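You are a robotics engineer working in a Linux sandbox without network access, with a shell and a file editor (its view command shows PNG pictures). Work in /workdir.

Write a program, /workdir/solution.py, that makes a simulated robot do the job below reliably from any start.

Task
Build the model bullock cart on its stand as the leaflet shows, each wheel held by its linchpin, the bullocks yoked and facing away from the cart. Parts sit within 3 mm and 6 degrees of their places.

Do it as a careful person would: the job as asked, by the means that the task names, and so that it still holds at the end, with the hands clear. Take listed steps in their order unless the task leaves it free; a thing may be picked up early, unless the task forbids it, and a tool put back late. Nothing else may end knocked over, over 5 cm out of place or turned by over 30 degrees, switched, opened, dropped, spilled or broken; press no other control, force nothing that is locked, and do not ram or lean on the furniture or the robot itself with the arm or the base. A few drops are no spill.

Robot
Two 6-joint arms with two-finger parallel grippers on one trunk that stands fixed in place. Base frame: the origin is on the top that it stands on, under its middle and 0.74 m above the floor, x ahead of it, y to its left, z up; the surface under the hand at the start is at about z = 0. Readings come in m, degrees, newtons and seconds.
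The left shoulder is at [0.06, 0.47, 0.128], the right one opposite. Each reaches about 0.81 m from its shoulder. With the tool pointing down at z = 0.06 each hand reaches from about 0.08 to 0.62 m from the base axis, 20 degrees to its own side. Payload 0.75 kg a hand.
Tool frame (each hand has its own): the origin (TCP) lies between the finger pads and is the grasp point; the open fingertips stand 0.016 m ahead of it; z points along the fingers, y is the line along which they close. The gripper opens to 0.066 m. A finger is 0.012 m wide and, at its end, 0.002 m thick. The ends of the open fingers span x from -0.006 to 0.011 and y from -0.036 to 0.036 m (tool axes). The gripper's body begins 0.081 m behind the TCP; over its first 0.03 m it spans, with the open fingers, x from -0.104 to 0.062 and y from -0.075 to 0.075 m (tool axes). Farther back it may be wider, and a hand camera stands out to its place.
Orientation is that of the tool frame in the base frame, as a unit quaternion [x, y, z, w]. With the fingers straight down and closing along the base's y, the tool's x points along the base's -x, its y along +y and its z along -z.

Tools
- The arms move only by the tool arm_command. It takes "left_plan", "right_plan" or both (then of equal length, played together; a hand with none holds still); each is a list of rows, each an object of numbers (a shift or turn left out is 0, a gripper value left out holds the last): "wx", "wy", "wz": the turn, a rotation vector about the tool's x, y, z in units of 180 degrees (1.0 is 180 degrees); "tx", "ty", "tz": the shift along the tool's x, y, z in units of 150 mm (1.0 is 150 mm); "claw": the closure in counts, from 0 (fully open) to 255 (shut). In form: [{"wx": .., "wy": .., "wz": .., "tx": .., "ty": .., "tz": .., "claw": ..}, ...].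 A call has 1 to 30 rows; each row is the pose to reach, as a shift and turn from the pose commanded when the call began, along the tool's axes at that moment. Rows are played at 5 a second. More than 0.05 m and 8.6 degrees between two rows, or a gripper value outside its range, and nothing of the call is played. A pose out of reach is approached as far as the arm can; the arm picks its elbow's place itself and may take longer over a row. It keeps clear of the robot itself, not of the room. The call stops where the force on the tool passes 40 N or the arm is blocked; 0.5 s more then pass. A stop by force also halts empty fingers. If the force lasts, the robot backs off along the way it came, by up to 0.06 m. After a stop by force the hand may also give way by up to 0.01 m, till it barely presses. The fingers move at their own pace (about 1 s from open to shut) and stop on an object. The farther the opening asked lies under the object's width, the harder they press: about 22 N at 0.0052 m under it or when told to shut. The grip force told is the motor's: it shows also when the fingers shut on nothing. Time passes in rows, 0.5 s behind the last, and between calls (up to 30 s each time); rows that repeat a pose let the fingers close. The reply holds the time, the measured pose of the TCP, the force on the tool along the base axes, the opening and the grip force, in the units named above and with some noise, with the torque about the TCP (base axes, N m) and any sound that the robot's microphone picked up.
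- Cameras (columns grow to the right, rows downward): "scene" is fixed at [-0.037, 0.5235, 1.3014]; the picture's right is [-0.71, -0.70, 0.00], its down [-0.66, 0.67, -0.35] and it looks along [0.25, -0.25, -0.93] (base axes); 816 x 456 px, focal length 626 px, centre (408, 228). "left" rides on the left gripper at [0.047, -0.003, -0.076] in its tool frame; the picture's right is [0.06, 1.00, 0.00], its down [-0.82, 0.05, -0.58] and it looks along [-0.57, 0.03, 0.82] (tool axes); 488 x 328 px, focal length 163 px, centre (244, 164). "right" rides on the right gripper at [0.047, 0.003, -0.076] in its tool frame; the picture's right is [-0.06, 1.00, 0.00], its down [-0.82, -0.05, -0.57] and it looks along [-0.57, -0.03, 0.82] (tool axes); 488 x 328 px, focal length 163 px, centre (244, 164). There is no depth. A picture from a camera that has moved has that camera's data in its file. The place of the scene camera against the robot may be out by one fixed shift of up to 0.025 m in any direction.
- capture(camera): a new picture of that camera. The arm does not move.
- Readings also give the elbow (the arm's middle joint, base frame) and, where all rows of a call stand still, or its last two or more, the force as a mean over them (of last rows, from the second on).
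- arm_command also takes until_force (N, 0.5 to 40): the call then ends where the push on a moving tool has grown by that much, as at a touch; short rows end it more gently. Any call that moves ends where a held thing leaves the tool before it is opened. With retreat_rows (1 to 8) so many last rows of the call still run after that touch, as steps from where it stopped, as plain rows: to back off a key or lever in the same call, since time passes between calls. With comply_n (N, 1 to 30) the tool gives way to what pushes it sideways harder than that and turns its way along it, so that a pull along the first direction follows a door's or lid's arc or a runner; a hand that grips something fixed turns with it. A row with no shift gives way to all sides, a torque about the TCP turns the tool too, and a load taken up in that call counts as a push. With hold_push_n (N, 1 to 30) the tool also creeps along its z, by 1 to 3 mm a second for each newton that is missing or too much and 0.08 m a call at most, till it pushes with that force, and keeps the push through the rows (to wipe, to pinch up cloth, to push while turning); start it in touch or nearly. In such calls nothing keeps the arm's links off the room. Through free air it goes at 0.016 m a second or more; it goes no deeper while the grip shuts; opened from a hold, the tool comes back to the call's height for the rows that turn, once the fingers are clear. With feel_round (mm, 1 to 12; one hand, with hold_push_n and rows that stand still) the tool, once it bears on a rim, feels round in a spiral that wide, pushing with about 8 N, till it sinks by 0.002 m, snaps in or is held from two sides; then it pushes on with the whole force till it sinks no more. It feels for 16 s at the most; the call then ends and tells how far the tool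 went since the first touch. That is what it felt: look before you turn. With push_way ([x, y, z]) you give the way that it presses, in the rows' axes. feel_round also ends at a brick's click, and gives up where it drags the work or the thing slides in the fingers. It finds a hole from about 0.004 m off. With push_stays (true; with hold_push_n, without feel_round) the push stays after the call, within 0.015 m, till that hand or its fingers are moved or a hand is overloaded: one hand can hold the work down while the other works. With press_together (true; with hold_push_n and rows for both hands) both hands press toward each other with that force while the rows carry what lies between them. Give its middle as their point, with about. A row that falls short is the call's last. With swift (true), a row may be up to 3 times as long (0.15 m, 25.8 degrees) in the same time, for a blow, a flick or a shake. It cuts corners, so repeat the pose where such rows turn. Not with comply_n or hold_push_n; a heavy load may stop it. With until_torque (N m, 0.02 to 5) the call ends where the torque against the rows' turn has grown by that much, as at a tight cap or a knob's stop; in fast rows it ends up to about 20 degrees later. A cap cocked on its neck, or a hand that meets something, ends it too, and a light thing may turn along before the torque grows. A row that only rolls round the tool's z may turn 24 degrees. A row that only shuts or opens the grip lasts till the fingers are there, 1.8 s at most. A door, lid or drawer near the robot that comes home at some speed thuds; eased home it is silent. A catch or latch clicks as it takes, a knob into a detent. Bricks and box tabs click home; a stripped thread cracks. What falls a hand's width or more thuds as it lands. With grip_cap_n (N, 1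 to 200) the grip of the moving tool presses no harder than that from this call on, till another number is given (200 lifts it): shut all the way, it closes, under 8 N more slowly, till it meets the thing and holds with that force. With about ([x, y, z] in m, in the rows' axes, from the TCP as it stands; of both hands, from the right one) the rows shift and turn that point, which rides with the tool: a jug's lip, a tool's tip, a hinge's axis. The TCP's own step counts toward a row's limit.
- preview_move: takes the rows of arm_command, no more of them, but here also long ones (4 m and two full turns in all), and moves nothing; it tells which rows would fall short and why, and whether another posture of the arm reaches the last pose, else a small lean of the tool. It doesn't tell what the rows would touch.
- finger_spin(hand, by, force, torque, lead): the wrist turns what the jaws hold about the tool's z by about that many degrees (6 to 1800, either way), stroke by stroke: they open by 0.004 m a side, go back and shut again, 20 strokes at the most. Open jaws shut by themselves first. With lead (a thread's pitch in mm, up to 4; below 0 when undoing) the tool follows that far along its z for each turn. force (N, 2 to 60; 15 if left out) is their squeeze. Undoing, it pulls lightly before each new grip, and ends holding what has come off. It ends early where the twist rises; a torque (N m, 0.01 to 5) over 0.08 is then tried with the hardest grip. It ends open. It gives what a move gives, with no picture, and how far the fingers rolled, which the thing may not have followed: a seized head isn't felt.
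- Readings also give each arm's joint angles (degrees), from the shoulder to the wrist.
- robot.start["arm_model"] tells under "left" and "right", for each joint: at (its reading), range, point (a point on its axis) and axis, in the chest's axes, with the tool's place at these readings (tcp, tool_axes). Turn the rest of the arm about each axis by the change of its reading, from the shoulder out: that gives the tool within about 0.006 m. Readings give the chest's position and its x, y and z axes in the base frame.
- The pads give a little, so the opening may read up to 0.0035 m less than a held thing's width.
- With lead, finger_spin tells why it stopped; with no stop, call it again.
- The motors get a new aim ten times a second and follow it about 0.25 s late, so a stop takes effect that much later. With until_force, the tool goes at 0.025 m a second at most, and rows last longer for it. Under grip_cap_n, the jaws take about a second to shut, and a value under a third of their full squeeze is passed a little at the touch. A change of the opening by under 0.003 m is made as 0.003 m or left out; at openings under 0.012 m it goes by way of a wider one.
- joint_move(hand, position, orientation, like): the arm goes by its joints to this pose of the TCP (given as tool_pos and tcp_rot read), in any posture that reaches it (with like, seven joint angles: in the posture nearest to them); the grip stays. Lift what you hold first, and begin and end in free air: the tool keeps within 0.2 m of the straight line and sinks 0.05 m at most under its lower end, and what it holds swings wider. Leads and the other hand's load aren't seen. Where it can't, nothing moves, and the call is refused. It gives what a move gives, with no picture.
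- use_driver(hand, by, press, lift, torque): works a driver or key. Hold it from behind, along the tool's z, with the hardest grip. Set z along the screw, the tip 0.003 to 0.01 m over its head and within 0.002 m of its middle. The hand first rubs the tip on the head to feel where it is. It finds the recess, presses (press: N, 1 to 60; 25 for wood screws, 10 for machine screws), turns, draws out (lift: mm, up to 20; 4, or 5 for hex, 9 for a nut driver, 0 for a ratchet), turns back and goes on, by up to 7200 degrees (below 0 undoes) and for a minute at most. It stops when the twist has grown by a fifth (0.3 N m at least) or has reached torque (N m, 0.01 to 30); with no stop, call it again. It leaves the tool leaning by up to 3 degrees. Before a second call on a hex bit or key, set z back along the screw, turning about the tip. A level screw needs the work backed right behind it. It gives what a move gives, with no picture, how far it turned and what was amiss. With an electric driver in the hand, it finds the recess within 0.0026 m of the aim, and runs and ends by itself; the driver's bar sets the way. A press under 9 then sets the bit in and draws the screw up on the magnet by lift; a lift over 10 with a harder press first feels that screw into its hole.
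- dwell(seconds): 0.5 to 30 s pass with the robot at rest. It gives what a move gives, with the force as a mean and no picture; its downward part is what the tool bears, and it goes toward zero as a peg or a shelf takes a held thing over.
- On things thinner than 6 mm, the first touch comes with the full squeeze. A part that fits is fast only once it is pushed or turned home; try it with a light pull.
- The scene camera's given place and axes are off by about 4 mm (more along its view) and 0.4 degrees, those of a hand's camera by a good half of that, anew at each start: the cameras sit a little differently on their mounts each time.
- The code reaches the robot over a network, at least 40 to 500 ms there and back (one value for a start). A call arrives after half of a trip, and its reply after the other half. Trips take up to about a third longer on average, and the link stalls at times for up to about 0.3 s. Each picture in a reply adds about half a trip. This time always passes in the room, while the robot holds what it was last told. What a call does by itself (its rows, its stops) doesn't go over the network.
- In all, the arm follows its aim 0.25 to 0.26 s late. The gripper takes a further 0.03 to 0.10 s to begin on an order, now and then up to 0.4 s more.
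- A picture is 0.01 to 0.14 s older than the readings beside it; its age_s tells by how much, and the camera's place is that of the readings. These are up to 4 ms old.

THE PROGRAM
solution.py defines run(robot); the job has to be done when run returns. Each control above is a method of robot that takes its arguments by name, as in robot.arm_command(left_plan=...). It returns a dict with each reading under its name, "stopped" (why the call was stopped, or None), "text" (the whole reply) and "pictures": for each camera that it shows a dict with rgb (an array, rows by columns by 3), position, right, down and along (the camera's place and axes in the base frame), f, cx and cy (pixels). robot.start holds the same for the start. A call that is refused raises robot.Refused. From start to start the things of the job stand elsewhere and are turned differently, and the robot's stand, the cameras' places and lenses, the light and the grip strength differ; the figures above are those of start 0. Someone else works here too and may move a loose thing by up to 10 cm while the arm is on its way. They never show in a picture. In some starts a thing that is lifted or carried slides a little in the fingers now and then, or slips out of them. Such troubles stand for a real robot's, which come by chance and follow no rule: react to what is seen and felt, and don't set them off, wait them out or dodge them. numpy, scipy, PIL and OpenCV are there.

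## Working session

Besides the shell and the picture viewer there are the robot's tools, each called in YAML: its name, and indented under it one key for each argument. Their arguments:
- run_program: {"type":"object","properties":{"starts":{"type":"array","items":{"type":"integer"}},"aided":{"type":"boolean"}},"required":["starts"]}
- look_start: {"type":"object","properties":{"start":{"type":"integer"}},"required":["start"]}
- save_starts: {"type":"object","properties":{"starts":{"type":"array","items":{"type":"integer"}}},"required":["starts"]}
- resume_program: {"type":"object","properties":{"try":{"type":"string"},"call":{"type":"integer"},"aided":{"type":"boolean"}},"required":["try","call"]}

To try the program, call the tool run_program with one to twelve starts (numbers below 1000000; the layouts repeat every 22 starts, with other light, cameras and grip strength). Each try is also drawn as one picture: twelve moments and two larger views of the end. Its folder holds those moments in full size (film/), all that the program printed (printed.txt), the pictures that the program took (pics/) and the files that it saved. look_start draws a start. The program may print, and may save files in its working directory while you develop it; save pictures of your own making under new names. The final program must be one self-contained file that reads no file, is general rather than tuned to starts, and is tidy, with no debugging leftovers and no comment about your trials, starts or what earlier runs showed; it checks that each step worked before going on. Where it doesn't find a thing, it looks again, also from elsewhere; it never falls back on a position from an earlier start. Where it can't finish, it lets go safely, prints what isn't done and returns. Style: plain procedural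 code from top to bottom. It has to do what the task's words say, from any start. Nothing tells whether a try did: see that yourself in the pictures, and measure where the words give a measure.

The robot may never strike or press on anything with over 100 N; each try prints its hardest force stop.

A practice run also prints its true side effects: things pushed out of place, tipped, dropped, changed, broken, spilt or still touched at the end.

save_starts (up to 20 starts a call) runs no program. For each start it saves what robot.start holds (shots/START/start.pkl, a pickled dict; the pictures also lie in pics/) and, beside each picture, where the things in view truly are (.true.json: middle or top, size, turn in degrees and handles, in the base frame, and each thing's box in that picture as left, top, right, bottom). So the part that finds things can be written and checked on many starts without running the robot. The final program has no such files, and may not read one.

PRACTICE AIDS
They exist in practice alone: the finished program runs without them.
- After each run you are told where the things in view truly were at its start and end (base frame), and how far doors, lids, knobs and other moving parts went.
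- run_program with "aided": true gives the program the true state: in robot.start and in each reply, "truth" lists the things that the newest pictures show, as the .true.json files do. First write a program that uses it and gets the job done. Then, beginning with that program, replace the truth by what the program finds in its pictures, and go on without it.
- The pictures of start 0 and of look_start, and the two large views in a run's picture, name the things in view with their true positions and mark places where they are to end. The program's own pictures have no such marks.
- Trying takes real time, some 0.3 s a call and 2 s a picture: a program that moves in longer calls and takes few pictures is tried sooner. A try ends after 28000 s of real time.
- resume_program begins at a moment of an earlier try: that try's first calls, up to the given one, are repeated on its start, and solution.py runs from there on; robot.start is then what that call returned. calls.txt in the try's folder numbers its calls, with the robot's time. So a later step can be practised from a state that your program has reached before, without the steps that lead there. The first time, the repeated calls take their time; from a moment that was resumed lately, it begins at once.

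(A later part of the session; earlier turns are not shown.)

```bash
cd /workdir && cat src/p5_motion.py src/p6_looking.py
```

```text
# ---------------------------------------------------------------- room and reach

# The robot's trunk stops each waist at the side where it stands.
LIMITS = {"left": np.array([[-75, -95, -58, -165, 14, -170], [150, 64, 84, 165, 121, 170]]) * DEG,
          "right": np.array([[-150, -95, -58, -165, 14, -170], [75, 64, 84, 165, 121, 170]]) * DEG}
LEEWAY = 1 * DEG
# The robot keeps the knuckles about this far from the axis of their arm's base.
KEEP_OUT, KNUCKLES = 122 * MM, np.array([(3, 35, -45), (3, -35, -45)]) * MM
ROOMY, CLUTTER = 25 * MM, 60 * MM


def strain(arm, tools, leeway=0.0):
    """A cost for each tool pose that grows near the arm's limits and is infinite beyond them."""
    q = joints_at(arm.side, tools) - arm.offsets
    spare = np.minimum(q - LIMITS[arm.side][0], LIMITS[arm.side][1] - q)
    cost = 0.6 * np.exp(-np.maximum(spare, 0) / (8 * DEG)).sum(-1) + 0.15 * q[..., 3] ** 2
    knuckles = KNUCKLES @ tools[..., :2, :3].swapaxes(-1, -2) + tools[..., None, :2, 3] - SHOULDER[arm.side][:2]
    cost += np.exp((KEEP_OUT - norm(knuckles, axis=-1).min(-1)) / (8 * MM))
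    return np.where((spare < -leeway).any(-1), np.inf, cost)


def moved(pose, cover):
    return np.c_[apply(pose, cover[:, :3]), cover[:, 3]]


def link_balls(side, q):
    """Balls along the upper arm and the forearm."""
    points = linkage(side, q)[1]
    middles = np.vstack([np.linspace(points[1], points[2], 9)[3:], np.linspace(points[2], points[4], 9)])
    return np.c_[middles, np.full(len(middles), 38 * MM)]


def load_balls(arm, gap=None):
    """Balls that cover the hand and what it holds, in the tool's frame."""
    hand = hand_balls(arm.gap if gap is None else gap)
    return np.vstack([hand, moved(arm.held.pose, arm.held.cover)]) if arm.held else hand


def obstacles(but=None, arm=None):
    """The things that no hand holds, the arms' bases and an arm with its next poses, as points and as slabs."""
    covers = [moved(place_of(body), body.cover) for body in world.things
              if body.known and body is not but and body.parent not in world.arms and body.form is not BOARD]
    covers += [moved(frame(shoulder * (1, 1, 0)), BASE_BALLS) for shoulder in SHOULDER.values()]
    points = [cover[:, :3] for cover in covers]
    if arm:
        links = link_balls(arm.side, arm.joints + arm.offsets)
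        shell = surface_points(egg((0, 0, 0), (38, 38, 38)), 15) * MM
        points.append((links[:, None, :3] + shell).reshape(-1, 3))
        points += [apply(tool, load_balls(arm)[:, :3]) for tool in [place_of(arm)] + arm.bound_for]
    return Record(tree=cKDTree(np.vstack(points), balanced_tree=False, compact_nodes=False), floor=0,
                  slabs=[(inv(place_of(mark)), mark.form.solids[0]) for mark in world.landmarks if mark.known])


def clearances(scene, poses, cover, floor=0.0, clutter=-1.0):
    """How far, up to ROOMY, some balls are at each pose from the obstacles, a floor and clutter beside the boards."""
    points = cover[:, :3] @ poses[..., :3, :3].swapaxes(-1, -2) + poses[..., None, :3, 3]
    apart = scene.tree.query(points, distance_upper_bound=ROOMY + cover[:, 3].max())[0]
    for inward, slab in scene.slabs:
        apart = np.minimum(apart, (apply(inward, points) @ slab.normals.T - slab.offsets).max(-1))
    beside = (points[..., 1] < world.span[0]) | (points[..., 1] > world.span[1])
    height = points[..., 2] - np.maximum(np.where(beside, clutter, -1), floor + scene.floor)
    return np.minimum(np.minimum(apart, height) - cover[:, 3], ROOMY)


def room(scene, poses, cover, floor=0.0):
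    """The least clearance at each pose for a move that need not go near anything."""
    return clearances(scene, poses, cover, max(floor, world.floor), CLUTTER).min(-1)


# ---------------------------------------------------------------- moving an arm
# A soft joint droops under its load and trails its command by some slack. It stops at the same
# place again only if it arrives the same way, so fine moves end with a run-up of the joints.

RUN_UP = np.array([1.0, 2.0, 1.6, 1.8, 1.8, 1.8]) * DEG
MOST_LAG = 0.9 * DEG
SHOULDER_ONLY = np.eye(6)[1]
FULL_GAP = 66 * MM


class Trouble(Exception):
    """Anything that goes wrong."""


class Setback(Trouble):
    """A step that did not work out and may be tried again."""


class Loss(Trouble):
    """A part has fallen out of the fingers."""


class Defeat(Trouble):
    """Something that keeps the job from being finished."""


def softness(arm, q):
    """Each joint's droop and slack in this posture, from the levers of the hand and the elbow."""
    tool, points, directions = linkage(arm.side, q)
    levers = (np.cross(apply(tool, -0.12 * Z) - points, -Z) * directions).sum(1)
    elbow = np.cross(points[2] - points[1], -Z) @ directions[1]
    droop = levers * (0, 1.97, 1.46, 5.3, 2.4, 0) + 1.04 * elbow * SHOULDER_ONLY
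    slack = abs(levers) * (0, 1.72, 0.2, 1.2, 0.4, 0) + (0.125, 0.01, 0.34, 0.134, 0.19, 0.18)
    return droop * DEG, slack * DEG


def take_readings(reply):
    for arm in world.arms:
        axes = Rotation.from_quat(reply[arm.side + "_tcp_rot"]).as_matrix()
        joints = joints_at(arm.side, frame(reply[arm.side + "_tool_pos"], axes))
        if abs(joints - arm.joints).max() > 0:
            set_joints(arm, joints)
        arm.gap, arm.push = max(reply[arm.side + "_finger_gap"], 0), reply[arm.side + "_force"][2]
        arm.form = hand_shape(arm.gap)


def plan_for(arm, path, gaps):
    """The argument that takes an arm through some commanded joint angles, with no gap, one gap or one for each."""
    back = inv(tool_at(arm.side, arm.command))
    twists = [to_twist(back @ tool_at(arm.side, q)) / np.repeat([0.15, np.pi], 3) for q in path]
    rows = [dict(zip(("tx", "ty", "tz", "wx", "wy", "wz"), twist.tolist())) for twist in twists]
    for row, gap in zip(rows, [] if gaps is None else np.broadcast_to(gaps, len(rows))):
        row["claw"] = int(np.clip(round(255 * (1 - gap / FULL_GAP)), 0, 255))
    return {arm.side + "_plan": rows}


def play(arm, corners, gap=None, **options):
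    """Commands a row, or more for a long step, for each set of joint angles. Tells whether all were played."""
    path = [q for a, b in zip([arm.command, *corners], corners) for q in steps_between(arm, a, b, 0.04, 7.7 * DEG)]
    for first in range(0, len(path), 30):
        piece = path[first:first + 30]
        try:
            reply = world.robot.arm_command(**plan_for(arm, piece, gap), **options)
        except world.robot.Refused:
            return False
        take_readings(reply)
        arm.command = piece[-1]
        if reply["stopped"] or "out of reach" in reply["text"]:
            renew_command(arm)
            heed_stop(arm, reply["stopped"] or "")
            return False
    return True


def lose(arm):
    part, arm.held = arm.held, None
    attach(part, None)
    part.known = False


def heed_stop(arm, reason):
    world.knocks += "passed its limit" in reason
    if world.knocks > 5:
        raise Defeat("the arms keep meeting something unseen")
    if arm.held and "left the tool" in reason:
        lose(arm)
        raise Loss("the part has slipped out of the %s hand" % arm.side)


def renew_command(arm):
    """Commands the arm anew, in absolute terms, to about where it is."""
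    arm.command = command_for(arm, arm.joints)
    tool = tool_at(arm.side, arm.command)
    with suppress(world.robot.Refused):
        take_readings(world.robot.joint_move(hand=arm.side, position=tool[:3, 3].tolist(),
                                             orientation=Rotation.from_matrix(tool[:3, :3]).as_quat().tolist()))


def readings_for(arm, tool):
    """The joint readings at which the tool truly has this pose."""
    return joints_at(arm.side, tool @ inv(arm.pose)) - arm.offsets


def command_for(arm, readings, ways=0):
    """The command at which the joints stop at these readings when they arrive in these directions."""
    droop, slack = softness(arm, np.reshape(readings, (-1, 6))[-1])
    return np.asarray(readings) - droop - arm.lag.mean(0) + ways * (slack + (arm.lag[1] - arm.lag[0]) / 2)


def arrival_ways(arm, line):
    """The direction in which each joint is to arrive at the end of a line of readings."""
    usual = np.r_[-np.sign(SHOULDER[arm.side][1]), np.ones(5)]
    return np.where(np.ptp(line, axis=0) == 0, usual, np.sign(line[-1] - line[-2]))


def allowed(arm, lines):
    """Asks the robot whether it would let the hand, as wide open as it is now, run up along some lines."""
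    path = list(np.linspace(arm.command, lines[0][0], 6)[1:])
    for line in lines:
        path += list(command_for(arm, [line[0] - arrival_ways(arm, line) * RUN_UP, line[-1]]))
    return "robot's body" not in world.robot.preview_move(**plan_for(arm, path, None))["text"]


def set_gap(arm, gap, rows=4, **options):
    """Works the fingers, with the arm no longer pushing in any direction."""
    play(arm, [command_for(arm, arm.joints)] * rows, gap, **options)


def tools_along(arm, path):
    return np.array([tool_at(arm.side, q + arm.offsets) for q in path])


def steps_between(arm, start, end, length, angle):
    """Joint angles from start (left out) to end, in tool steps of about this length and angle at most."""
    tools = tools_along(arm, np.linspace(start, end, 9))
    steps = np.array([to_twist(inv(a) @ b) for a, b in zip(tools, tools[1:])])
    count = 8 * max(norm(steps[:, :3], axis=1).max() / length, norm(steps[:, 3:], axis=1).max() / angle)
    return list(np.linspace(start, end, int(count) + 2)[1:])


def route_is_clear(arm, scene, corners):
    """Whether a path keeps clear; near its ends it may be as tight as they are."""
    if np.isinf(strain(arm, tools_along(arm, corners[1:]), LEEWAY)).any():
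        return False
    path = corners[:1] + [q for a, b in zip(corners, corners[1:]) for q in steps_between(arm, a, b, 0.015, 5 * DEG)]
    tools, cover = tools_along(arm, path), load_balls(arm)
    from_ends = norm(tools[:, None, :3, 3] - tools[[0, -1], :3, 3], axis=2)
    for floors in ((), (world.floor, CLUTTER)):
        clear = clearances(scene, tools, cover, *floors).min(-1)
        if (clear < np.minimum((clear[[0, -1]] - 3 * MM + 0.15 * from_ends).min(1), 18 * MM)).any():
            return False
    return room(scene, frame(), np.vstack([link_balls(arm.side, q + arm.offsets) for q in path[1::3]])) > 0


def travel(arm, tool):
    """Goes to a pose round the obstacles, to within the joints' slack."""
    scene, chance = obstacles(arm=arm.other), world.chance
    here, goal = place_of(arm), readings_for(arm, tool)
    for attempt in range(60):
        corners = [arm.joints]
        for end in (here, tool)[:2 * (attempt > 0)]:
            aside = chance.normal(size=3) * 0.03 * (attempt > 8) - end[:3, 2] * 0.04 * (attempt % 2 == 0)
            corners.append(readings_for(arm, frame(aside + Z * 0.018 * (attempt % 9 + 1)) @ end))
        if attempt > 20:
            corners.insert(2, readings_for(arm, arm.home) + chance.normal(size=6) * 0.15)
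        corners = corners[:1] + [np.clip(corner, *LIMITS[arm.side]) for corner in corners[1:]] + [goal]
        if route_is_clear(arm, scene, corners):
            break
    else:
        raise Setback("no clear way for the %s arm" % arm.side)
    arm.lag, arm.run_ups = arm.lag * np.exp(-abs(goal - arm.joints).max() / (25 * DEG)), 0
    path = [arm.command]
    for corner in corners[1:]:
        path += steps_between(arm, path[-1], command_for(arm, corner), 0.03 if arm.held else 0.04, 7.5 * DEG)
        path.append(path[-1])
    if not play(arm, path[1:]):
        raise Setback("the %s arm was stopped on its way" % arm.side)


def park(arm):
    if norm(place_of(arm)[:3, 3] - arm.home[:3, 3]) > 0.03:
        travel(arm, arm.home)
        renew_command(arm)


def travel_to_any(arm, tools):
    for tool in tools:
        with suppress(Setback):
            travel(arm, tool)
            return True
    return False


def line_between(arm, start, end, step=5 * MM):
    """Joint readings along a straight line of tool poses. Joints that would hardly turn are kept still."""
    twist = to_twist(inv(start) @ end)
    parts = np.linspace(0, 1, int(max(norm(twist[:3]) / step, norm(twist[3:]) / (3 * DEG))) + 2)
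    line = np.array([readings_for(arm, start @ from_twist(twist * part)) for part in parts])
    return np.where(np.ptp(line, axis=0) < 0.12 * DEG, line[-1], line)


def follow(arm, line):
    """Moves along a line of readings, taking up the slack of each joint just before it is to turn."""
    ways = np.sign(np.diff(line, axis=0))
    commands = list(command_for(arm, line, np.vstack([ways, ways[-1]])))
    return play(arm, commands + commands[-1:])


def shift(arm, way):
    """Moves the hand straight by a short way in the base frame."""
    here = place_of(arm)
    return follow(arm, line_between(arm, here, frame(way) @ here))


def dip(arm, tool):
    """The turn of the shoulder alone that lowers the tool by a millimetre."""
    return SHOULDER_ONLY * MM / norm((tool[:3, 3] - SHOULDER[arm.side])[:2])


def off_line(arm, line, points, along, joints=None):
    """How far some points of the hand are from the end of a line, with a weight for the way along it."""
    joints = arm.joints if joints is None else joints
    here, before, end = (apply(tool_at(arm.side, q), points) for q in (joints, line[-2], line[-1]))
    way = unit(end - before)
    return norm(here - end - (1 - along) * way * ((here - end) * way).sum(1, keepdims=True), axis=1).max()


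def settle(arm, line, points, along, tolerance, rounds=8):
    """Runs up along a line of readings, and again, until some points of the hand end within the tolerance."""
    still, slack, ways = np.ptp(line, axis=0) == 0, softness(arm, line[-1])[1], arrival_ways(arm, line)
    for attempt in range(rounds):
        shares = [off_line(arm, line, points, along, line[-1] + error) for error in np.diag(arm.joints - line[-1])]
        again = ~still | (np.array(shares) > 0.4 * tolerance)
        aims = command_for(arm, line, ways)
        aims[2:] -= 0.7 * slack * still
        path = steps_between(arm, arm.command, aims[0] - ways * 2 * slack, 0.015, 6 * DEG)
        path += [aims[0] - ways * RUN_UP * part for part in (1, 1, 0.5)] + list(aims) + [aims[-1]]
        if not play(arm, np.where(again, path, arm.command)):
            raise Setback("the %s arm was stopped near its goal" % arm.side)
        error = np.clip(arm.joints - line[-1], -1.5 * DEG, 1.5 * DEG) * again
        change = error / min(1 + 0.5 * arm.run_ups, 4) * np.where([ways > 0, ways < 0], 1, 0.7)
        arm.lag, arm.run_ups = np.clip(arm.lag + change, -MOST_LAG, MOST_LAG), arm.run_ups + 1
        note("settle", attempt, off_line(arm, line, points, along) / MM, (arm.joints - line[-1]) / DEG, ways * again)
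        if off_line(arm, line, points, along) < tolerance * (1 + 0.08 * attempt):
            break
        if attempt > 1 and off_line(arm, line, points, along) > 3.5 * MM:
            raise Setback("something is in the way of the %s hand" % arm.side)


# ---------------------------------------------------------------- looking

MOUNTS = {"left": from_twist([0.04705, -0.0027, -0.0752, -0.48996, -0.46076, 1.45931]),
          "right": from_twist([0.04705, 0.0028, -0.0766, -0.46829, -0.49793, 1.57509])}
MOUNT_DOUBT, READING_DOUBT = spread(2, 0.3), np.diag((np.array([1.5, 1, 1, 4, 1.2, 1.5]) * DEG) ** 2)
CLEAR_RAY = unit(np.array([-0.2, 0, 1]))


def upright(x, y, z, heading=0):
    """A tool pose with the fingers down."""
    return frame((x, y, z)) @ turn(Z, heading * DEG) @ turn(Y, np.pi)


def set_up(robot):
    world.robot, world.chance, world.doubt = robot, np.random.default_rng(1), np.zeros((0, 0))
    world.bodies, world.things, world.arms = [], [], []
    world.floor, world.span, world.knocks, world.uneven = 0, (-1, 1), 0, cKDTree([(0, 0)])
    for side, s in zip(SHOULDER, SIDES):
        arm = new_body(side, None, frame(), WOBBLE)
        arm.side, arm.held, arm.bound_for, arm.home = side, None, [], upright(0.27, 0.42 * s, 0.2)
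        arm.joints, arm.offsets, arm.lag, arm.run_ups = np.zeros(6), np.zeros(6), np.zeros((2, 6)), 0
        arm.offset_slot = new_states(READING_DOUBT)
        arm.camera = new_body(side + " camera", None, MOUNTS[side], MOUNT_DOUBT, arm)
        world.arms.append(arm)
    take_readings(robot.start)
    for arm, other in zip(world.arms, world.arms[::-1]):
        arm.other = other
        renew_command(arm)
        arm.lens = as_picture(arm, robot.start["pictures"][arm.side])


def new_thing(name, form, twins=(frame(),), rests=[(0, 0, 0)]):
    body = new_body(name, form, frame(), spread(1, 1))
    body.known, body.cover, body.twins = False, skin(form), np.array(twins)
    body.rests = resting_poses(form, body.twins, rests)
    world.things.append(body)
    return body


def put(body, pose, doubt, parent=None):
    """Forgets where a thing was and takes it to be at this pose, with a doubt given in the base's axes."""
    world.doubt[body.slot], world.doubt[:, body.slot] = 0, 0
    body.pose, body.parent, body.known = pose, parent, True
    loosen(body, own_doubt(body, doubt, frame(middle_of(body))))


def postures():
    return [(arm.joints, arm.form) for arm in world.arms]


def as_picture(arm, shot):
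    return Record(arm=arm, postures=postures(), rgb=np.ascontiguousarray(shot["rgb"], np.uint8), f=shot["f"],
                  centre=np.array([shot["cx"], shot["cy"]]) - 0.5)


def take_picture(arm):
    return as_picture(arm, world.robot.capture(camera=arm.side)["pictures"][arm.side])


def own_hand(arm):
    """The hand as it blocks the view of its own camera."""
    return arm.form, inv(arm.camera.pose)


def middle_of(body):
    return apply(place_of(body), body.form.middle)


def share_in_view(picture, body):
    """The share of a body that is in the picture and not behind the fingers."""
    points = apply(relative(picture.arm.camera, body)[0], body.cover[::7, :3])
    return (in_frame(picture, pixels(picture, points)) & ~hidden(*own_hand(picture.arm), points)).mean()


SLID, JOGGED, SLIPPED = spread((2.5, 2.5, 0), (0, 0, 1.2)), spread(1.5, 3), spread((1.3, 0.4, 1.3), (1.3, 4, 1.3))
ROCKING = adjoint(frame(7.7 * MM * Z)) @ np.r_[0, 0, 0, 5 * DEG * Y]


def likely_shift(body):
    """The doubt of a body that was disturbed. A held one mostly slides down between the pads."""
    if body.form is PIN and body.parent is world.stand:
        return spread((0.15, 0.15, 0.8), 0.4) + np.outer(ROCKING, ROCKING)
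    if body.parent in world.arms:
        tool = place_of(body.parent)
        down = np.r_[tool[2, :3] * (1, 0, 1) * 2 * MM, 0, 0, 0]
        return own_doubt(body, SLIPPED + np.outer(down, down), tool @ frame((TIP - 5 * Z) * MM))
    return own_doubt(body, SLID if body in world.landmarks else JOGGED, frame(middle_of(body)))


def disturb(body, size):
    loosen(body, likely_shift(body) * size**2)


def is_sound(fit):
    return bool(fit.count >= 15 and fit.surprise < 45 and fit.support > max(0.5, 0.48 - 0.55 * fit.evidence))


def outdoes(fit, other):
    """Whether a fit from farther afield is so much better that the body must have moved."""
    margin = 0.025 + 0.4 / len(fit.edges.uv) ** 0.5
    return fit.score > other.score + margin and (fit.support > other.support + 0.03 or not is_sound(other))


def see(picture, body, enough=0.93):
    """Fits a body, farther afield till enough of its outline is borne out, and takes that in. None: not in view."""
    best, extra = None, 0
    for wider in (0, 1, 3.5):
        fit = fit_body(picture, body, likely_shift(body) * wider**2)
        if fit and (not best or outdoes(fit, best)):
            best, extra = fit, likely_shift(body) * wider**2
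        if not best or is_sound(best) * (1 if best.merit > 0.72 else best.support) >= enough:
            break
    good = best and is_sound(best)
    log_fit(picture, body, best, good, extra)
    if good:
        loosen(body, extra)
        take_fit(picture, body, best)
        body.misses = 0
    elif best and best.edges.weight.sum() > 40:
        body.misses += 1
    return good


def placed_picture(arm, body):
    """A new picture for a body, with the camera placed by the landmarks and by the hand that holds the body."""
    picture = take_picture(arm)
    for mark in world.landmarks + [world.bed] * world.bed.done:
        if mark.known and mark is not body:
            see(picture, mark, 0.6 if mark.form is BOARD else 0.85)
    if body is arm.other.held:
        see(picture, arm.other, 0)
    return picture


def look(arm, body, enough=0.93):
    return see(placed_picture(arm, body), body, enough)


def views_of(arm, point, distances, steepest, flattest):
    """Tool poses, the easiest first, from which the camera looks past the fingers at a point."""
    chance, count = world.chance, 2500
    angles = np.c_[chance.uniform(0, 360, count), 180 - chance.uniform(steepest, flattest, count),
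                   chance.uniform(0, 360, count)]
    tools = np.tile(frame(), (count, 1, 1))
    tools[:, :3, :3] = Rotation.from_euler("ZYZ", angles, degrees=True).as_matrix()
    seen_at = arm.camera.pose[:3, 3] + CLEAR_RAY * chance.uniform(*distances, (count, 1))
    tools[:, :3, 3] = point - (tools[:, :3, :3] @ seen_at[..., None])[..., 0]
    costs = strain(arm, tools) + 0.25 * abs(joints_at(arm.side, tools) - arm.joints).max(1)
    costs[norm((tools[:, :3, 3] - SHOULDER[arm.side])[:, :2], axis=1) < 0.17] = np.inf
    order = np.argsort(costs)[:min(200, np.isfinite(costs).sum())]
    scene = obstacles(arm=arm.other if arm.other.held else None)
    order = order[room(scene, tools[order], load_balls(arm), 0.02) > 16 * MM]
    return tools[order], costs[order]


def view_gain(arm, tool, body, ahead):
    """How much a picture from this pose would tell of a body, once that and its holder have moved ahead."""
    view = inv(tool @ arm.camera.pose)
    others = [other for other in world.things if other.known and other is not body]
    blockers = [own_hand(arm)] + [(other.form, view @ place_of(other)) for other in others]
    if arm.other.held:
        blockers.append((arm.other.form, view @ ahead @ place_of(arm.other)))
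    edges = outline(arm.lens, body.form, view @ ahead @ place_of(body), blockers)
    weight = edges.weight.copy()
    for other in set(others) & set(world.parts) - {getattr(body, "base", None)}:
        weight[hidden(other.form, view @ place_of(other), edges.points * 3)] *= 0.15
    doubt = world.doubt[body.slot, body.slot] + 0.03 * likely_shift(body)
    return np.linalg.slogdet(np.eye(6) + 5 * doubt @ (edges.slope.T * weight) @ edges.slope)[1]


def good_views(arm, body, distances, ahead=frame()):
    """The tool poses from which an empty hand's camera would learn most about a body."""
    tools, costs = (column[:45] for column in views_of(arm, apply(ahead, middle_of(body)), distances, 10, 100))
    gains = np.array([view_gain(arm, tool, body, ahead) for tool in tools])
    useful = np.flatnonzero(gains > 2)
    note("views", arm.side, body.name, len(useful), len(tools), float(gains.max(initial=0)), distances)
    return tools[useful[np.argsort(1.5 * costs[useful] - gains[useful])[:3]]]


def free_arms(point):
    """The arms that hold nothing, the nearest to a point first."""
    return sorted((arm for arm in world.arms if not arm.held), key=lambda arm: norm(point - SHOULDER[arm.side]))


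def view_of(body):
    """A picture of a body from a good place, if a free hand can get to one."""
    near = 0.1 + 0.5 * body.form.radius
    for distances, arm in itertools.product(((near, near + 0.06), (0.2, 0.3)), free_arms(middle_of(body))):
        tools = good_views(arm, body, distances)
        if len(tools) and not arm.other.held:
            park(arm.other)
        if travel_to_any(arm, tools):
            return placed_picture(arm, body)
    return None


def inspect(body):
    """Looks at a body from a good place. Tells whether it was seen."""
    picture = view_of(body)
    return picture and see(picture, body)


def vagueness(body, base, points):
    """The largest standard deviation of some points of a body against a base."""
    slopes = [adjoint(frame(-point))[:3] @ relative(base, body)[1] for point in points]
    return max(np.linalg.eigvalsh(slope @ world.doubt @ slope.T)[-1] for slope in slopes) ** 0.5
```

```bash
cd /workdir && cat src/p6x_search.py
```

```text
# ---------------------------------------------------------------- finding things

WORK_AREA = np.array([(0.08, -0.34), (0.56, 0.72)])
SPOTS = np.array([(x, y, 0.02) for k, y in enumerate(np.linspace(-0.22, 0.62, 7)) for x in (0.21, 0.38)[::(-1) ** k]])
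# The boards raise or sink what lies on them by about this much from a middle height.
SUPPORT = 10 * MM


def resting_poses(form, twins, rests):
    """The distinct ways in which a shape may lie on a level top, with its middle over the origin."""
    poses = []
    for rest, spin in itertools.product(rests, ROUND):
        axes = spin @ from_twist(np.r_[0, 0, 0, rest] * DEG)
        if all(abs((axes @ twins - other)[:, :3, :3]).max((1, 2)).min() > 0.01 for other in poses):
            lowest = apply(axes, form.corners)[:, 2].min()
            poses.append(frame(-apply(axes, form.middle) * (1, 1, 0) - lowest * Z) @ axes)
    return poses


def rays_through(picture, uv):
    return np.c_[(uv - picture.centre) / picture.f, np.ones(len(uv))]


def places_by_colour(picture, body, height, size):
    """Places at a height that the picture shows near the body's chief colour, where nothing known has it."""
    camera = place_of(picture.arm.camera)
    mask = likeness(picture, body.form.solids[0].paint, 0.7) > 0.5
    rays = rays_through(picture, np.c_[columns, rows])
    ways = rays @ camera[:3, :3].T
    reach = (camera[2, 3] / np.maximum(-ways[:, 2], 0.01))[:, None]
    spots = (camera[:3, 3] + ways * reach)[:, :2]
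    free = np.flatnonzero(((spots > WORK_AREA[0] - 0.05) & (spots < WORK_AREA[1] + 0.05)).all(1))
    for other in world.arms + world.things:
        if other.known and (other.form is body.form or other not in world.landmarks):
            free = free[~hidden(other.form, inv(camera) @ place_of(other), (rays * reach)[free], 2.5 / picture.f)]
    mask = np.zeros(mask.shape, np.uint8)
    mask[rows[free], columns[free]] = 1
    step = int(np.clip(size / 9, 1, 6))
    rows, columns = np.nonzero(cv2.dilate(mask, np.ones((int(0.7 * size) | 1,) * 2))[::step, ::step])
    ways = unit(rays_through(picture, step * np.c_[columns, rows])) @ camera[:3, :3].T
    places = camera[:3, 3] + ways * ((camera[2, 3] - height) / np.maximum(-ways[:, 2], 0.01))[:, None]
    near = norm(places - camera[:3, 3], axis=1) < 0.3 + 4 * body.form.radius
    return places[near & ((places[:, :2] > WORK_AREA[0]) & (places[:, :2] < WORK_AREA[1])).all(1)]


def tossed_poses(part):
    """Some of the ways in which a part that fell may lie, leaning on other things or on top of them."""
    chance, poses = world.chance, []
    for rest in chance.choice(part.rests, 150):
        middle = apply(rest, part.form.middle)
        lean = from_twist(np.r_[0, 0, 0, chance.normal(size=3) * chance.uniform(5, 35) * DEG])
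        poses.append(frame(middle + chance.choice([0.01, 0.03, 0.07]) * Z) @ lean @ frame(-middle) @ rest)
    return poses


def sightings(picture, body, rests):
    """A few poses, well apart, at which a picture may show a thing that rests in one of some ways."""
    camera, form, found = place_of(picture.arm.camera), body.form, []
    view, floor = inv(camera), SUPPORT * (body in world.parts)
    heights = np.round([apply(rest, form.middle)[2] for rest in rests], 3)
    for height in set(heights):
        size = picture.f * form.radius / max(camera[2, 3] - max(height - 0.04, 0), 0.05)
        blur = int(np.clip(size / 12 + 0.5, 1, 5))
        places = places_by_colour(picture, body, floor + height, size) - height * Z
        cells = np.unique(np.round(unit(places - camera[:3, 3])[:, :2] / 0.35), axis=0, return_inverse=True)[1].ravel()
        for cell, rest in itertools.product(set(cells), np.array(rests)[heights == height]):
            here = places[cells == cell]
            edges = outline(picture, form, view @ frame(here.mean(0)) @ rest, [own_hand(picture.arm)])
            if len(edges.uv) > 15:
                moves = np.tile(frame(), (len(here), 1, 1))
                moves[:, :3, 3] = (here - here.mean(0)) @ camera[:3, :3]
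                scores = (merits(picture, thinned(edges, 100), moves, blur) - CHANCE_MERIT) * edges.weight.sum() ** 0.25
                found += [(scores[k], frame(here[k]) @ rest) for k in np.argsort(-scores)[:3]]
    poses, corners, apart = [], form.corners[::len(form.corners) // 8], 0.45 * form.radius
    for _, pose in sorted(found, key=lambda pair: -pair[0]):
        if all(norm(apply(pose, corners) - apply(other, corners), axis=1).max() > apart for other in poses):
            poses.append(pose)
        if len(poses) == 5:
            break
    return poses


def recall(postures):
    """Puts the arms, in thought, as they were when a picture was taken."""
    for arm, (joints, form) in zip(world.arms, postures):
        set_joints(arm, joints)
        arm.form = form


def put_at_rest(body, pose, lean, mm, degrees):
    tilt, sunk = (lean, 6 + 0.6 * lean) if body in world.parts else (0.05, 0.3)
    put(body, pose, spread((mm, mm, sunk), (tilt, tilt, degrees)))


@lru_cache(300)
def guesses(picture, body, lean):
    """The best sightings of a thing in a picture, each with its fit; lean is how many degrees off level it may lie."""
    recall(picture.postures)
    found = []
    for pose in sightings(picture, body, body.rests if lean < 10 else tossed_poses(body)):
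        put_at_rest(body, pose, lean, 3 + 0.04 * body.form.radius / MM, max(lean, 6))
        fit = fit_body(picture, body) if share_in_view(picture, body) > 0.55 else None
        if fit and fit.evidence > -0.4:
            found.append(Record(picture=picture, pose=pose, fit=fit, promise=fit.evidence * fit.merit + 1))
    return sorted(found, key=lambda guess: -guess.promise)[:3]


def try_out(body, guess, pictures, lean):
    """Takes a guess for true and follows it through the other pictures. Gives the evidence of each."""
    recall(guess.picture.postures)
    put_at_rest(body, guess.pose, lean, 40, 20)
    take_fit(guess.picture, body, guess.fit)
    loose, evidence, shown = body in world.parts, [guess.fit.evidence], []
    for picture in pictures:
        recall(picture.postures)
        share, distance = share_in_view(picture, body), norm(middle_of(body) - place_of(picture.arm.camera)[:3, 3])
        if picture is not guess.picture and share > (0.6 if loose else 0.3) and distance < 0.3 + 3 * body.form.radius:
            shown.append((distance / share, picture))
    for _, picture in sorted(shown, key=itemgetter(0))[:4 if loose else 11]:
        recall(picture.postures)
        fit = fit_body(picture, body)
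        if fit:
            evidence.append(fit.evidence)
            if is_sound(fit) and (loose or fit.merit > 0.6):
                take_fit(picture, body, fit)
    log_try(body, guess, evidence)
    return np.array(evidence)


def beliefs():
    return world.doubt.copy(), [dict(vars(body)) for body in world.bodies]


def believe(doubt, bodies):
    world.doubt = doubt.copy()
    for body, values in zip(world.bodies, bodies):
        vars(body).update(values)


def is_double(body):
    """Whether a thing has been put where another one of its kind is."""
    for other in world.things:
        if other.form is body.form and other.known and other is not body:
            apart = cKDTree(body.cover[:, :3]).query(apply(relative(body, other)[0], other.cover[:, :3]))[0]
            return (apart < 2.5 * MM + 0.03 * body.form.radius).mean() > 0.3
    return False


def identify(body, pictures, lean):
    """Puts a thing where some pictures bear out that it is. Failing that, gives the places worth a closer look."""
    now, before, trials = postures(), beliefs(), []
    found = [guess for picture in pictures for guess in guesses(picture, body, lean)]
    for guess in sorted(found, key=lambda guess: -guess.promise)[:8 if body in world.parts else 4]:
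        believe(*before)
        evidence = try_out(body, guess, pictures, lean) - 9 * is_double(body)
        guess.promise = 0.85 * min(guess.promise, evidence.sum() + 1)
        trials.append(Record(evidence=evidence, place=middle_of(body), beliefs=beliefs()))
    trials.sort(key=lambda trial: -trial.evidence.sum())
    best = np.sort(trials[0].evidence)[::-1] if trials else []
    sure = len(best) > 1 and best[0] > 1 and best[1] > 0.5 and best.mean() > 0.4
    believe(*(trials[0].beliefs if sure else before))
    body.known, body.disputed = sure, sure and best[-1] < -1.5
    note("identify", body.name, body.known, best, trials[0].place / MM if trials else "")
    recall(now)
    return [trial.place for trial in trials if trial.evidence.sum() > 0]


def pictures_of(point, arms, distance):
    """A picture of a point from above, with the first of some arms that gets there."""
    for arm in arms:
        with suppress(Setback):
            tools = views_of(arm, point, (distance, distance + 0.04), 0, 40)[0][:25]
            if len(tools):
                park(arm.other)
            if travel_to_any(arm, world.chance.permutation(tools)[:3]):
                return [take_picture(arm)]
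    return []


def keep_above_the_unknown():
    heights = [apply(rest, body.form.corners)[:, 2].max() for body in world.landmarks + world.parts
               for rest in body.rests if not body.known]
    world.floor = max(heights, default=0) + SUPPORT


def find(body, pictures):
    """Looks from ever more places, adding to the pictures, until a thing is found."""
    body.known, looked, last = False, [-9 * Z], np.clip(middle_of(body), (*WORK_AREA[0], 0), (*WORK_AREA[1], 0.05))
    keep_above_the_unknown()
    for attempt in range(60):
        hunches = identify(body, pictures, (2, 6, 12)[attempt % 3] if attempt > 3 and body in world.parts else 2)
        if body.known:
            break
        hunches = [hunch for hunch in hunches if (norm(looked - hunch, axis=1) < 0.02).sum() < 3]
        if hunches and attempt % 4 < 3:
            point, distance = hunches[0], world.floor + 0.1
        else:
            spots = np.vstack([last, SPOTS])
            visits = (norm(spots[:, None] - looked, axis=2) < 1e-6).sum(1)
            point, distance = spots[np.argmin(0.3 * visits + norm(spots - last, axis=1))], 0.2
        looked.append(point)
        pictures += pictures_of(point, free_arms(point), distance)
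    world.floor, body.misses = 0, 0
    if not body.known:
        raise Defeat("the %s is nowhere to be seen" % body.name)


def forget():
    """Drops what earlier pictures told, except how the finished parts sit."""
    world.doubt *= np.kron(np.eye(len(world.doubt) // 6), np.ones((6, 6)))
    for arm in world.arms:
        arm.offsets, arm.camera.pose = np.zeros(6), MOUNTS[arm.side]
        world.doubt[arm.offset_slot, arm.offset_slot] = READING_DOUBT
        world.doubt[arm.camera.slot, arm.camera.slot] = MOUNT_DOUBT
    for body in world.things:
        body.known = body in world.parts and body.done


def tour():
    """Pictures of the whole table from both hands, whose cameras first measure their own fingers."""
    keep_above_the_unknown()
    pictures = []
    for arm in world.arms:
        for gap in (20 * MM, FULL_GAP):
            set_gap(arm, gap)
            picture = take_picture(arm)
            see(picture, arm, 0)
        pictures.append(picture)
    left, right = world.arms
    for arm, spots in ((right, SPOTS[SPOTS[:, 1] < 0.25][::-1]), (left, SPOTS[SPOTS[:, 1] > 0.05])):
        for spot in spots:
            pictures += pictures_of(spot, [arm], 0.23)
    return pictures


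def survey():
    """Finds the stand, the boards and the loose parts. If the pictures disagree, a thing has moved: it starts anew."""
    for _ in range(3):
        forget()
        pictures = tour()
        for mark in world.landmarks:
            find(mark, pictures)
        if not any(mark.disputed for mark in world.landmarks):
            break
        say("survey disputed")
    # The leaflet leans away behind all three, and other things lie to either side of them.
    corners = np.vstack([apply(place_of(mark), mark.form.corners) for mark in world.landmarks])
    world.span = corners[:, 1].min() - 0.02, corners[:, 1].max() + 0.06
    put(world.leaflet, frame((corners[:, 0].max() + 0.01, middle_of(world.stand)[1], 0)), spread(1, 1))
    for part in sorted(world.parts, key=lambda part: -part.form.radius):
        if not part.done:
            find(part, pictures)
    # Where the parts lie now, the boards have slots and rests.
    taken = [apply(place_of(part), part.cover[:, :3])[:, :2] for part in world.parts]
    world.uneven = cKDTree(np.vstack(taken + [world.uneven.data]))
```

```bash
cd /workdir && cat src/p7_planning.py
```

```text
# ---------------------------------------------------------------- the parts and how they may be held


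def grips(point, closing, toward, width, leans, depth, cost=0.0, spare=14, play=1.0):
    """Ways to pinch a point, so far behind the fingertips, with the tool leaning about the closing line."""
    found = []
    for lean, s in itertools.product(leans, SIDES):
        ahead = apply(turn(closing, lean * DEG), toward)
        axes = np.c_[np.cross(s * closing, ahead), s * closing, ahead]
        tool = frame(np.array(point) * MM, axes) @ frame((depth * Z - TIP) * MM)
        found.append(Record(tool=tool, pinch=(TIP - depth * Z) * MM, width=width * MM, spare=spare * MM,
                            cost=cost, play=play))
    return found


def opening(grip):
    return min(grip.width + grip.spare, FULL_GAP)


ROUND = [turn(Z, angle * DEG) for angle in range(0, 360, 15)]
HALF_TURN = [frame(), turn(Z, np.pi)]
UP, OVER, DOWN = (0, 0, 0), (90, 0, 0), (180, 0, 0)
LEANS = range(-60, 61, 15)

# twins: turns after which a part looks the same. rests: turns (degrees) in which it may lie.
# feet: points that enter its seat first. depth: how far they go in. tolerance: how well they are aimed.
# hover: from how far above the seat it is lowered. All in millimetres.
KINDS = {
    "wheel": Record(
        twins=ROUND + [turn(Y, np.pi) @ spin for spin in ROUND], rests=[UP, OVER],
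        feet=[(0, 0, 0)], depth=35.5, tolerance=0.7, hover=0,
        grips=grips((0, 36.5, 0), Z, -Y, 5.2, [0], 23.5, 0, 17) + grips((0, 0, 7), Y, -Z, 20.5, [0], 3, 1.5, 10)),
    "pin": Record(
        twins=ROUND, rests=[UP, OVER], feet=[(0, 0, 0)], depth=12.5, tolerance=0.3, hover=38,
        grips=grips((0, 0, 29), Y, -Z, 11.5, [0, 15, 30], 6, 0, 10)
        + grips((0, 0, 29), Y, -Z, 11.5, [45, 55], 3, 0.5, 9)
        + grips((0, 0, 29), Y, -Z, 11.5, [70, 90, 105], 2.6, 0.3, 8)
        + grips((0, 0, 14), Y, -Z, 5.5, [70, 90, 110], 3.3, 0.5, 8, 0.6)
        + [grip for x in (-2.5, 0, 2.5) for grip in grips((x, 0, 18.5), Z, Y, 37, [0], 3, 1 + abs(x) / 8, 10, 0.3)]),
    "bullock": Record(
        twins=[frame()], rests=[UP, OVER, (-90, 0, 0)],
        feet=[(-30, 0, 0), (30, 0, 0)], depth=8, tolerance=0.27, hover=15,
        grips=grips((-8, 0, 52), Y, -Z, 25.5, LEANS, 6) + grips((10, 0, 52), Y, -Z, 23, [0, 15, 30, 45, 60], 5, 0.7)
        + grips((-18, 0, 52), Y, -Z, 23, [0, -15, -30, -45, -60], 5, 0.7)
        + [grip for s in SIDES for grip in grips((-8, 0, 52), unit(Y + 0.25 * s * Z), unit(0.25 * s * Y - Z), 26,
                                                 range(-30, 31, 15), 8, 0.8)
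           + grips((-8, 0, 52), Z, s * Y, 33, [-20, 0, 20], 5, 1.5) + grips((0, 0, 4), X, s * Y, 59, [0], 4, 2)]),
    "bed": Record(
        twins=[frame()], rests=[UP, DOWN], feet=[(x, 0, 0) for x in PEGS_X], depth=11.5, tolerance=0.45, hover=22,
        grips=grips((-14, 0, 7), Y, -Z, 56, LEANS, 5) + grips((25, 0, 7), Y, -Z, 11.8, [0, 30, 60], 5, 1.5)
        + [grip for x in (-30, -50, -70, -90) for grip in grips((x, 0, 5), Y, Z, 56, [0], 4, 1.5)]
        + [grip for s in SIDES for grip in grips((-50, 24 * s, 6), Z, -s * Y, 12, [0], 12, 2)]),
    "rail": Record(
        twins=HALF_TURN, rests=[UP, OVER], feet=[(-42, 0, 0), (42, 0, 0)], depth=8, tolerance=0.27, hover=15,
        grips=[grip for x in (0, 13, 26, 38) for grip in grips((x, 0, 40), Y, -Z, 4.7, LEANS, 9, x / 50)]
        + [grip for x in (-25, 25) for grip in grips((x, 0, 21.4), Z, Y, 42.5, [0], 1, 1, 10)]),
    "doll": Record(
        twins=ROUND, rests=[UP, OVER], feet=[(0, 0, 0)], depth=8, tolerance=0.5, hover=15,
        grips=grips((0, 0, 21), Y, -Z, 14, [0, 15, 30, 45, 60], 4) + grips((0, 0, 18), Y, -Z, 14, [75, 90], 3.5, 0.3)
        + grips((0, 0, 7), Y, -Z, 14, [90, 110], 3.5, 0.5)),
    "yoke": Record(
        twins=HALF_TURN + [frame(10 * MM * Z) @ turn(axis, np.pi) for axis in (X, Y)], rests=[UP, (0, 90, 0)],
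        feet=[(0, 0, 0)], depth=14, tolerance=0.45, hover=15,
        grips=grips((0, 0, 6), X, -Z, 13, [0, 15, 30, 45], 4) + grips((0, 25, 6), X, -Z, 13, LEANS, 4, 0.5)
        + grips((0, 30, 5), Z, X, 10, [-30, 0, 30], 4, 1)),
}


def new_part(name, kind, form, base, place, way=Z):
    """A part with its seat on a base; way is the direction in which it would come off."""
    part = new_thing(name, form, KINDS[kind].twins, KINDS[kind].rests)
    part.kind, part.base, part.way = KINDS[kind], base, way
    part.done, part.askew, part.tries, part.efforts = False, False, 0, 0
    part.seat = frame(np.array(place) * MM) @ turn(X, np.pi / 2 if kind == "wheel" else 0)
    part.feet, part.depth = np.array(part.kind.feet) * MM, part.kind.depth * MM
    part.tolerance = part.kind.tolerance * MM
    part.blind = np.array([blindness(part, grip) for grip in part.kind.grips])
    return part


def blindness(part, grip):
    """A cost for a grip with which the hand's own camera cannot tell where the part's feet are."""
    arm = world.arms[0]
    view = inv(grip.tool @ arm.camera.pose)
    slope = outline(arm.lens, part.form, view, [(hand_shape(grip.width), inv(arm.camera.pose))]).slope
    carry = adjoint(grip.tool @ frame(TIP * MM))
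    doubt = inv(inv(carry @ SLIPPED @ carry.T) + slope.T @ slope / (1 + len(slope) / 50))
    feet = [adjoint(frame(-foot))[:2] for foot in part.feet]
    return 0.8 * np.log1p(max(np.trace(foot @ doubt @ foot.T) for foot in feet) ** 0.5 / part.tolerance)


def list_things():
    """The things of the job; the parts come in the leaflet's order."""
    stand, world.leaflet = new_thing("stand", STAND), new_thing("leaflet", LEAFLET)
    world.landmarks = [stand, new_thing("first board", BOARD, HALF_TURN), new_thing("second board", BOARD, HALF_TURN)]
    sides = (("left", 1), ("right", -1))
    parts = [new_part(side + " wheel", "wheel", WHEEL, stand, (AXLE_X, 44.3 * s, AXLE_Z), s * Y) for side, s in sides]
    parts += [new_part(side + " linchpin", "pin", PIN, stand, (AXLE_X, PIN_Y * s, 50.5)) for side, s in sides]
    parts += [new_part(coat + " bullock", "bullock", bullock(coat), stand, (72, y, 8))
              for coat, y in (("white", -32), ("black", 32))]
    bed = new_part("bed", "bed", BED, stand, (0, 0, 68))
    parts += [bed] + [new_part(side + " rail", "rail", RAIL, bed, (-75, 22 * s, 4)) for side, s in sides]
    parts += [new_part("doll", "doll", DOLL, bed, (-14, 0, 4)), new_part("yoke", "yoke", YOKE, bed, (YOKE_X, 0, 12))]
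    world.stand, world.bed, world.parts = stand, bed, parts


def nearest_seat(part):
    pose, seats = relative(part.base, part)[0], part.seat @ part.twins
    return seats[(seats[:, :3, :3] * pose[:3, :3]).sum((1, 2)).argmax()]


def misfit(part):
    """How far a part is out of its seat along its way and across it, and by what angle it is turned."""
    pose, seat = relative(part.base, part)[0], nearest_seat(part)
    off = apply(pose, part.form.middle) - apply(seat, part.form.middle)
    turned = to_twist(inv(seat) @ pose)[3:]
    out = off @ part.way
    return out, norm(off - out * part.way), norm(turned[:2] if len(part.twins) >= len(ROUND) else turned)


def is_seated(part):
    out, across, angle = misfit(part)
    if part.form is PIN:
        return bool(abs(out) < 2.4 * MM and across < 3.5 * MM and angle < 14 * DEG)
    return bool(max(abs(out), across) < 2.4 * MM and angle < max(4.8 * DEG, 3 * MM / part.form.radius))


def is_on_axle(part):
    out, across, _ = misfit(part)
    return part.way[2] == 0 and abs(out) < part.depth - 3 * MM and across < 4 * MM


# ---------------------------------------------------------------- planning

STAND_OFF, LET_GO, PASS_COST = 18 * MM, 7 * MM, 2.5


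def crowding(clear, least):
    """A cost for balls that are close to something; infinite if one is closer than least."""
    nearest = clear.min(-1)
    cost = np.log1p(np.exp(-np.maximum(clear, 0) / (1.5 * MM)).sum(-1) / 4) + np.clip(2 - nearest / MM, 0, 2)
    return np.where(nearest < least, np.inf, cost)


def cheapest(costs, count):
    return np.argsort(costs)[:min(count, np.isfinite(costs).sum())]


def reach_costs(arm, scene, tools, gap, way):
    """For each of some tool poses, what it costs to have the hand there and to leave along a way."""
    cover, costs = hand_balls(gap), np.full(len(tools), np.inf)
    rough = np.maximum(strain(arm, tools), strain(arm, frame(1.4 * way) @ tools)) + 1 + tools[:, 2, 2]
    rough += np.maximum(norm(tools[:, :3, 3] - SHOULDER[arm.side], axis=1) - 0.56, 0) / 0.04
    best = cheapest(rough, 300)
    best = best[cheapest(rough[best] + crowding(clearances(scene, tools[best], cover[::7]), 0.5 * MM), 10)]
    costs[best] = rough[best]
    for part, least, weight in ((0, 0.5 * MM, 1), (0.2, 1 * MM, 0.4), (0.5, 1.2 * MM, 0.4), (1, 1.2 * MM, 0.4)):
        best = best[np.isfinite(costs[best])]
        costs[best] += weight * crowding(clearances(scene, frame(way * part) @ tools[best], cover), least)
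    return costs


def seat_costs(arm, part, grip, scene):
    base = place_of(part.base)
    way = base[:3, :3] @ part.way * (part.depth + STAND_OFF)
    return grip.cost + reach_costs(arm, scene, base @ part.seat @ part.twins @ grip.tool, grip.width + LET_GO, way)


@lru_cache(200)
def pass_costs(kind, give):
    """For each grip and twin, what it costs to take a part from a hand that has the grip give."""
    giver = np.vstack([hand_balls(give.width - 1 * MM), hand_balls(give.width + LET_GO)])
    scene = Record(tree=cKDTree(giver[:, :3]), slabs=[], floor=0)
    costs = np.full((len(kind.grips), len(kind.twins)), np.inf)
    for row, take in zip(costs, kind.grips):
        tools = inv(give.tool) @ np.array(kind.twins) @ take.tool
        apart = tools[:, 2, 2] < np.cos(55 * DEG)
        if apart.any():
            shut = hand_balls(take.width - 1 * MM)[1:-len(PALM_BALLS):2]
            clear = clearances(scene, tools[apart], np.vstack([shut, hand_balls(opening(take))[::2]]), -9)
            clear[:, -len(PALM_BALLS) // 2:] -= 12 * MM
            row[apart] = PASS_COST + take.cost + crowding(clear, 2.5 * MM) + 0.3 * abs(tools[apart, 2, 2] + 0.2)
    return costs


def costs_to_finish(part, passes):
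    """For each arm and grip, the cost of seating the part after at most so many hand-overs."""
    scene, grips = obstacles(part), part.kind.grips
    costs = {arm: part.blind + [seat_costs(arm, part, grip, scene).min() for grip in grips] for arm in world.arms}
    for _ in range(passes):
        steps = np.array([pass_costs(part.kind, give).min(1) for give in grips])
        costs = {arm: np.minimum(costs[arm], (steps + costs[arm.other]).min(1)) for arm in world.arms}
    return costs


def vary(costs, part):
    """After failures, the choice is left more and more to chance."""
    return costs + world.chance.uniform(0, min(0.5 * part.tries, 2), np.shape(costs))


def grip_like(grip, **changes):
    return Record(**{**vars(grip), **changes})


def pick_options(arm, part, grip, freedom, scene, way):
    """The costs of a grip on each twin; with some freedom also askew, and with more from any side and opened less.

    The part turns to fit as the fingers shut.
    """
    askew, twins = min(12 * DEG, 4 * MM / grip.width), np.tile(part.twins, (1 + 12 * freedom, 1, 1))
    ranges = np.array([0, 0, 0, askew, 8 * DEG, askew]) * freedom
    if freedom > 1:
        twins, grip = world.chance.choice(twins, 800), grip_like(grip, spare=7 * MM)
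        ranges += (3 * MM, 0, 1.5 * MM, 0, 165 * DEG, 0)
    twists = world.chance.uniform(-ranges, ranges, (len(twins), 6))
    twists[:len(part.twins)] = 0
    twists[:, [0, 2, 3, 5]] *= grip.play
    tools = twins @ grip.tool @ motions(frame(), grip.pinch, twists)
    costs = reach_costs(arm, scene, place_of(part) @ tools, opening(grip), way) + grip.cost
    costs = vary(costs + norm(twists / (6 * MM, 1, 3 * MM, askew, 1, askew), axis=1), part)
    return [(costs[k], grip_like(grip, tool=tools[k])) for k in cheapest(costs, 10)]


def is_reachable(arm, grip, part, way):
    """Whether the robot would let a hand make a grip, with a little to spare from the arm's base."""
    inward, wrist = (SHOULDER[arm.side] - apply(place_of(part) @ grip.tool, [0 * Z, -0.12 * Z])) * (1, 1, 0)
    if min(norm(inward), norm(wrist)) > 0.21:
        return True
    if abs(arm.gap - opening(grip)) > 1.5 * MM:
        set_gap(arm, opening(grip))
    tool = frame(2 * MM * unit(inward)) @ place_of(part) @ grip.tool
    return allowed(arm, [line_between(arm, frame(way * out) @ tool, tool) for out in (1.3, 0.9)])


def ways_on(arm, part, grip, finish):
    """For a part held with a grip: the costs of seating each twin, and of passing it to each grip and twin."""
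    return (seat_costs(arm, part, grip, obstacles(part)) + blindness(part, grip),
            pass_costs(part.kind, grip) + finish[arm.other][:, None])


def plan_pick(part, way):
    """The arm and the grip with which to take a part that lies still."""
    scene, plans = obstacles(), [(np.inf, None, None)]
    lowest = moved(place_of(part), part.cover)[:, 2].min()
    scene.floor = max(lowest, 0) * (lowest < 4 * MM)
    for freedom, limit in enumerate((PASS_COST + 2, 4 * PASS_COST, np.inf)):
        finish = costs_to_finish(part, 2 * (freedom > 0))
        options = [(cost + min(finish[arm][g], 10), cost, arm, option)
                   for arm in world.arms for g, grip in enumerate(part.kind.grips)
                   for cost, option in pick_options(arm, part, grip, freedom, scene, way)]
        options = [option for option in sorted(options, key=itemgetter(0))[:100] if option[0] < limit + 3]
        reachable = (option for option in options if is_reachable(*option[2:], part, way))
        for _, cost, arm, grip in itertools.islice(reachable, 1 + 4 * freedom):
            plans.append((cost + min(12, *map(np.min, ways_on(arm, part, grip, finish))), arm, grip))
        cost, arm, grip = min(plans, key=itemgetter(0))
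        if cost < limit:
            note("plan", part.name, arm.side, "w", grip.width / MM, grip.tool[:3, 2], len(options), cost, freedom, (place_of(part) @ grip.tool)[:3, 2])
            return arm, grip
    raise Setback("no way to take the " + part.name)


def plan_held(arm, part):
    """Either the pose in which to seat a held part, or else the grip with which the other hand is to take it."""
    grip = Record(tool=inv(part.pose), width=arm.gap + 0.7 * MM, cost=0)
    seats, passes = (vary(costs, part) for costs in ways_on(arm, part, grip, costs_to_finish(part, 2)))
    note("held", seats.min(), passes.min())
    if seats.min() > max(passes.min(), PASS_COST + 2):
        g, t = np.unravel_index(passes.argmin(), passes.shape)
        return None, grip_like(part.kind.grips[g], tool=part.twins[t] @ part.kind.grips[g].tool)
    if np.isinf(seats.min()):
        raise Setback("no way to seat the " + part.name)
    note("seat", arm.side, seats.min(), (place_of(part.base) @ part.seat @ part.twins[seats.argmin()] @ grip.tool)[:3, 2])
    return part.seat @ part.twins[seats.argmin()], None


def meeting_places(giver, part, grip):
    """Poses of a held part, the best first, at which the other hand can take it with a grip."""
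    count = 20000
    poses = np.tile(frame(), (count, 1, 1))
    poses[:, :3, :3] = Rotation.random(count, random_state=world.chance).as_matrix()
    poses[:, :3, 3] = world.chance.uniform((0.24, -0.08, 0.14), (0.38, 0.08, 0.22), (count, 3))
    gives, takes = poses @ inv(part.pose), poses @ grip.tool
    facing = (takes[:, 1, 2] - gives[:, 1, 2]) * np.sign(SHOULDER[giver.side][1])
    costs = strain(giver, gives) + strain(giver.other, takes) - facing + 0.5 * (gives[:, 2, 2] + takes[:, 2, 2])
    costs += 0.1 * abs(joints_at(giver.side, gives) - giver.joints).max(1)
    best, scene = cheapest(costs, 60), obstacles()
    clear = np.minimum(room(scene, gives[best], load_balls(giver), 0.05),
                       room(scene, takes[best], hand_balls(opening(grip)), 0.05))
    return poses[best[clear > 20 * MM]]


def resting_places(arm, part):
    """Tool poses, the best first, that would leave a held part lying on a free and even place on a board."""
    chance, scene, cover, poses = world.chance, obstacles(), part.cover[::9], []
    for _ in range(3000):
        spot = apply(place_of(chance.choice(world.landmarks[1:])), np.r_[chance.uniform(-0.08, 0.08, 2), 0.017])
        lying = chance.choice(part.rests) @ chance.choice(part.twins)
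        poses.append(frame(spot) @ turn(Z, chance.uniform(0, 7)) @ lying)
    poses = np.array(poses)[room(scene, frame(22 * MM * Z) @ poses, cover) > 20 * MM]
    uneven = np.array([(world.uneven.query(moved(pose, cover)[:, :2])[0] < 15 * MM).mean() for pose in poses])
    tools = (poses @ inv(part.pose))[uneven <= np.percentile(np.r_[uneven, 1], 20)]
    return tools[cheapest(reach_costs(arm, scene, tools, arm.gap + LET_GO, 30 * MM * Z), 5)]
```

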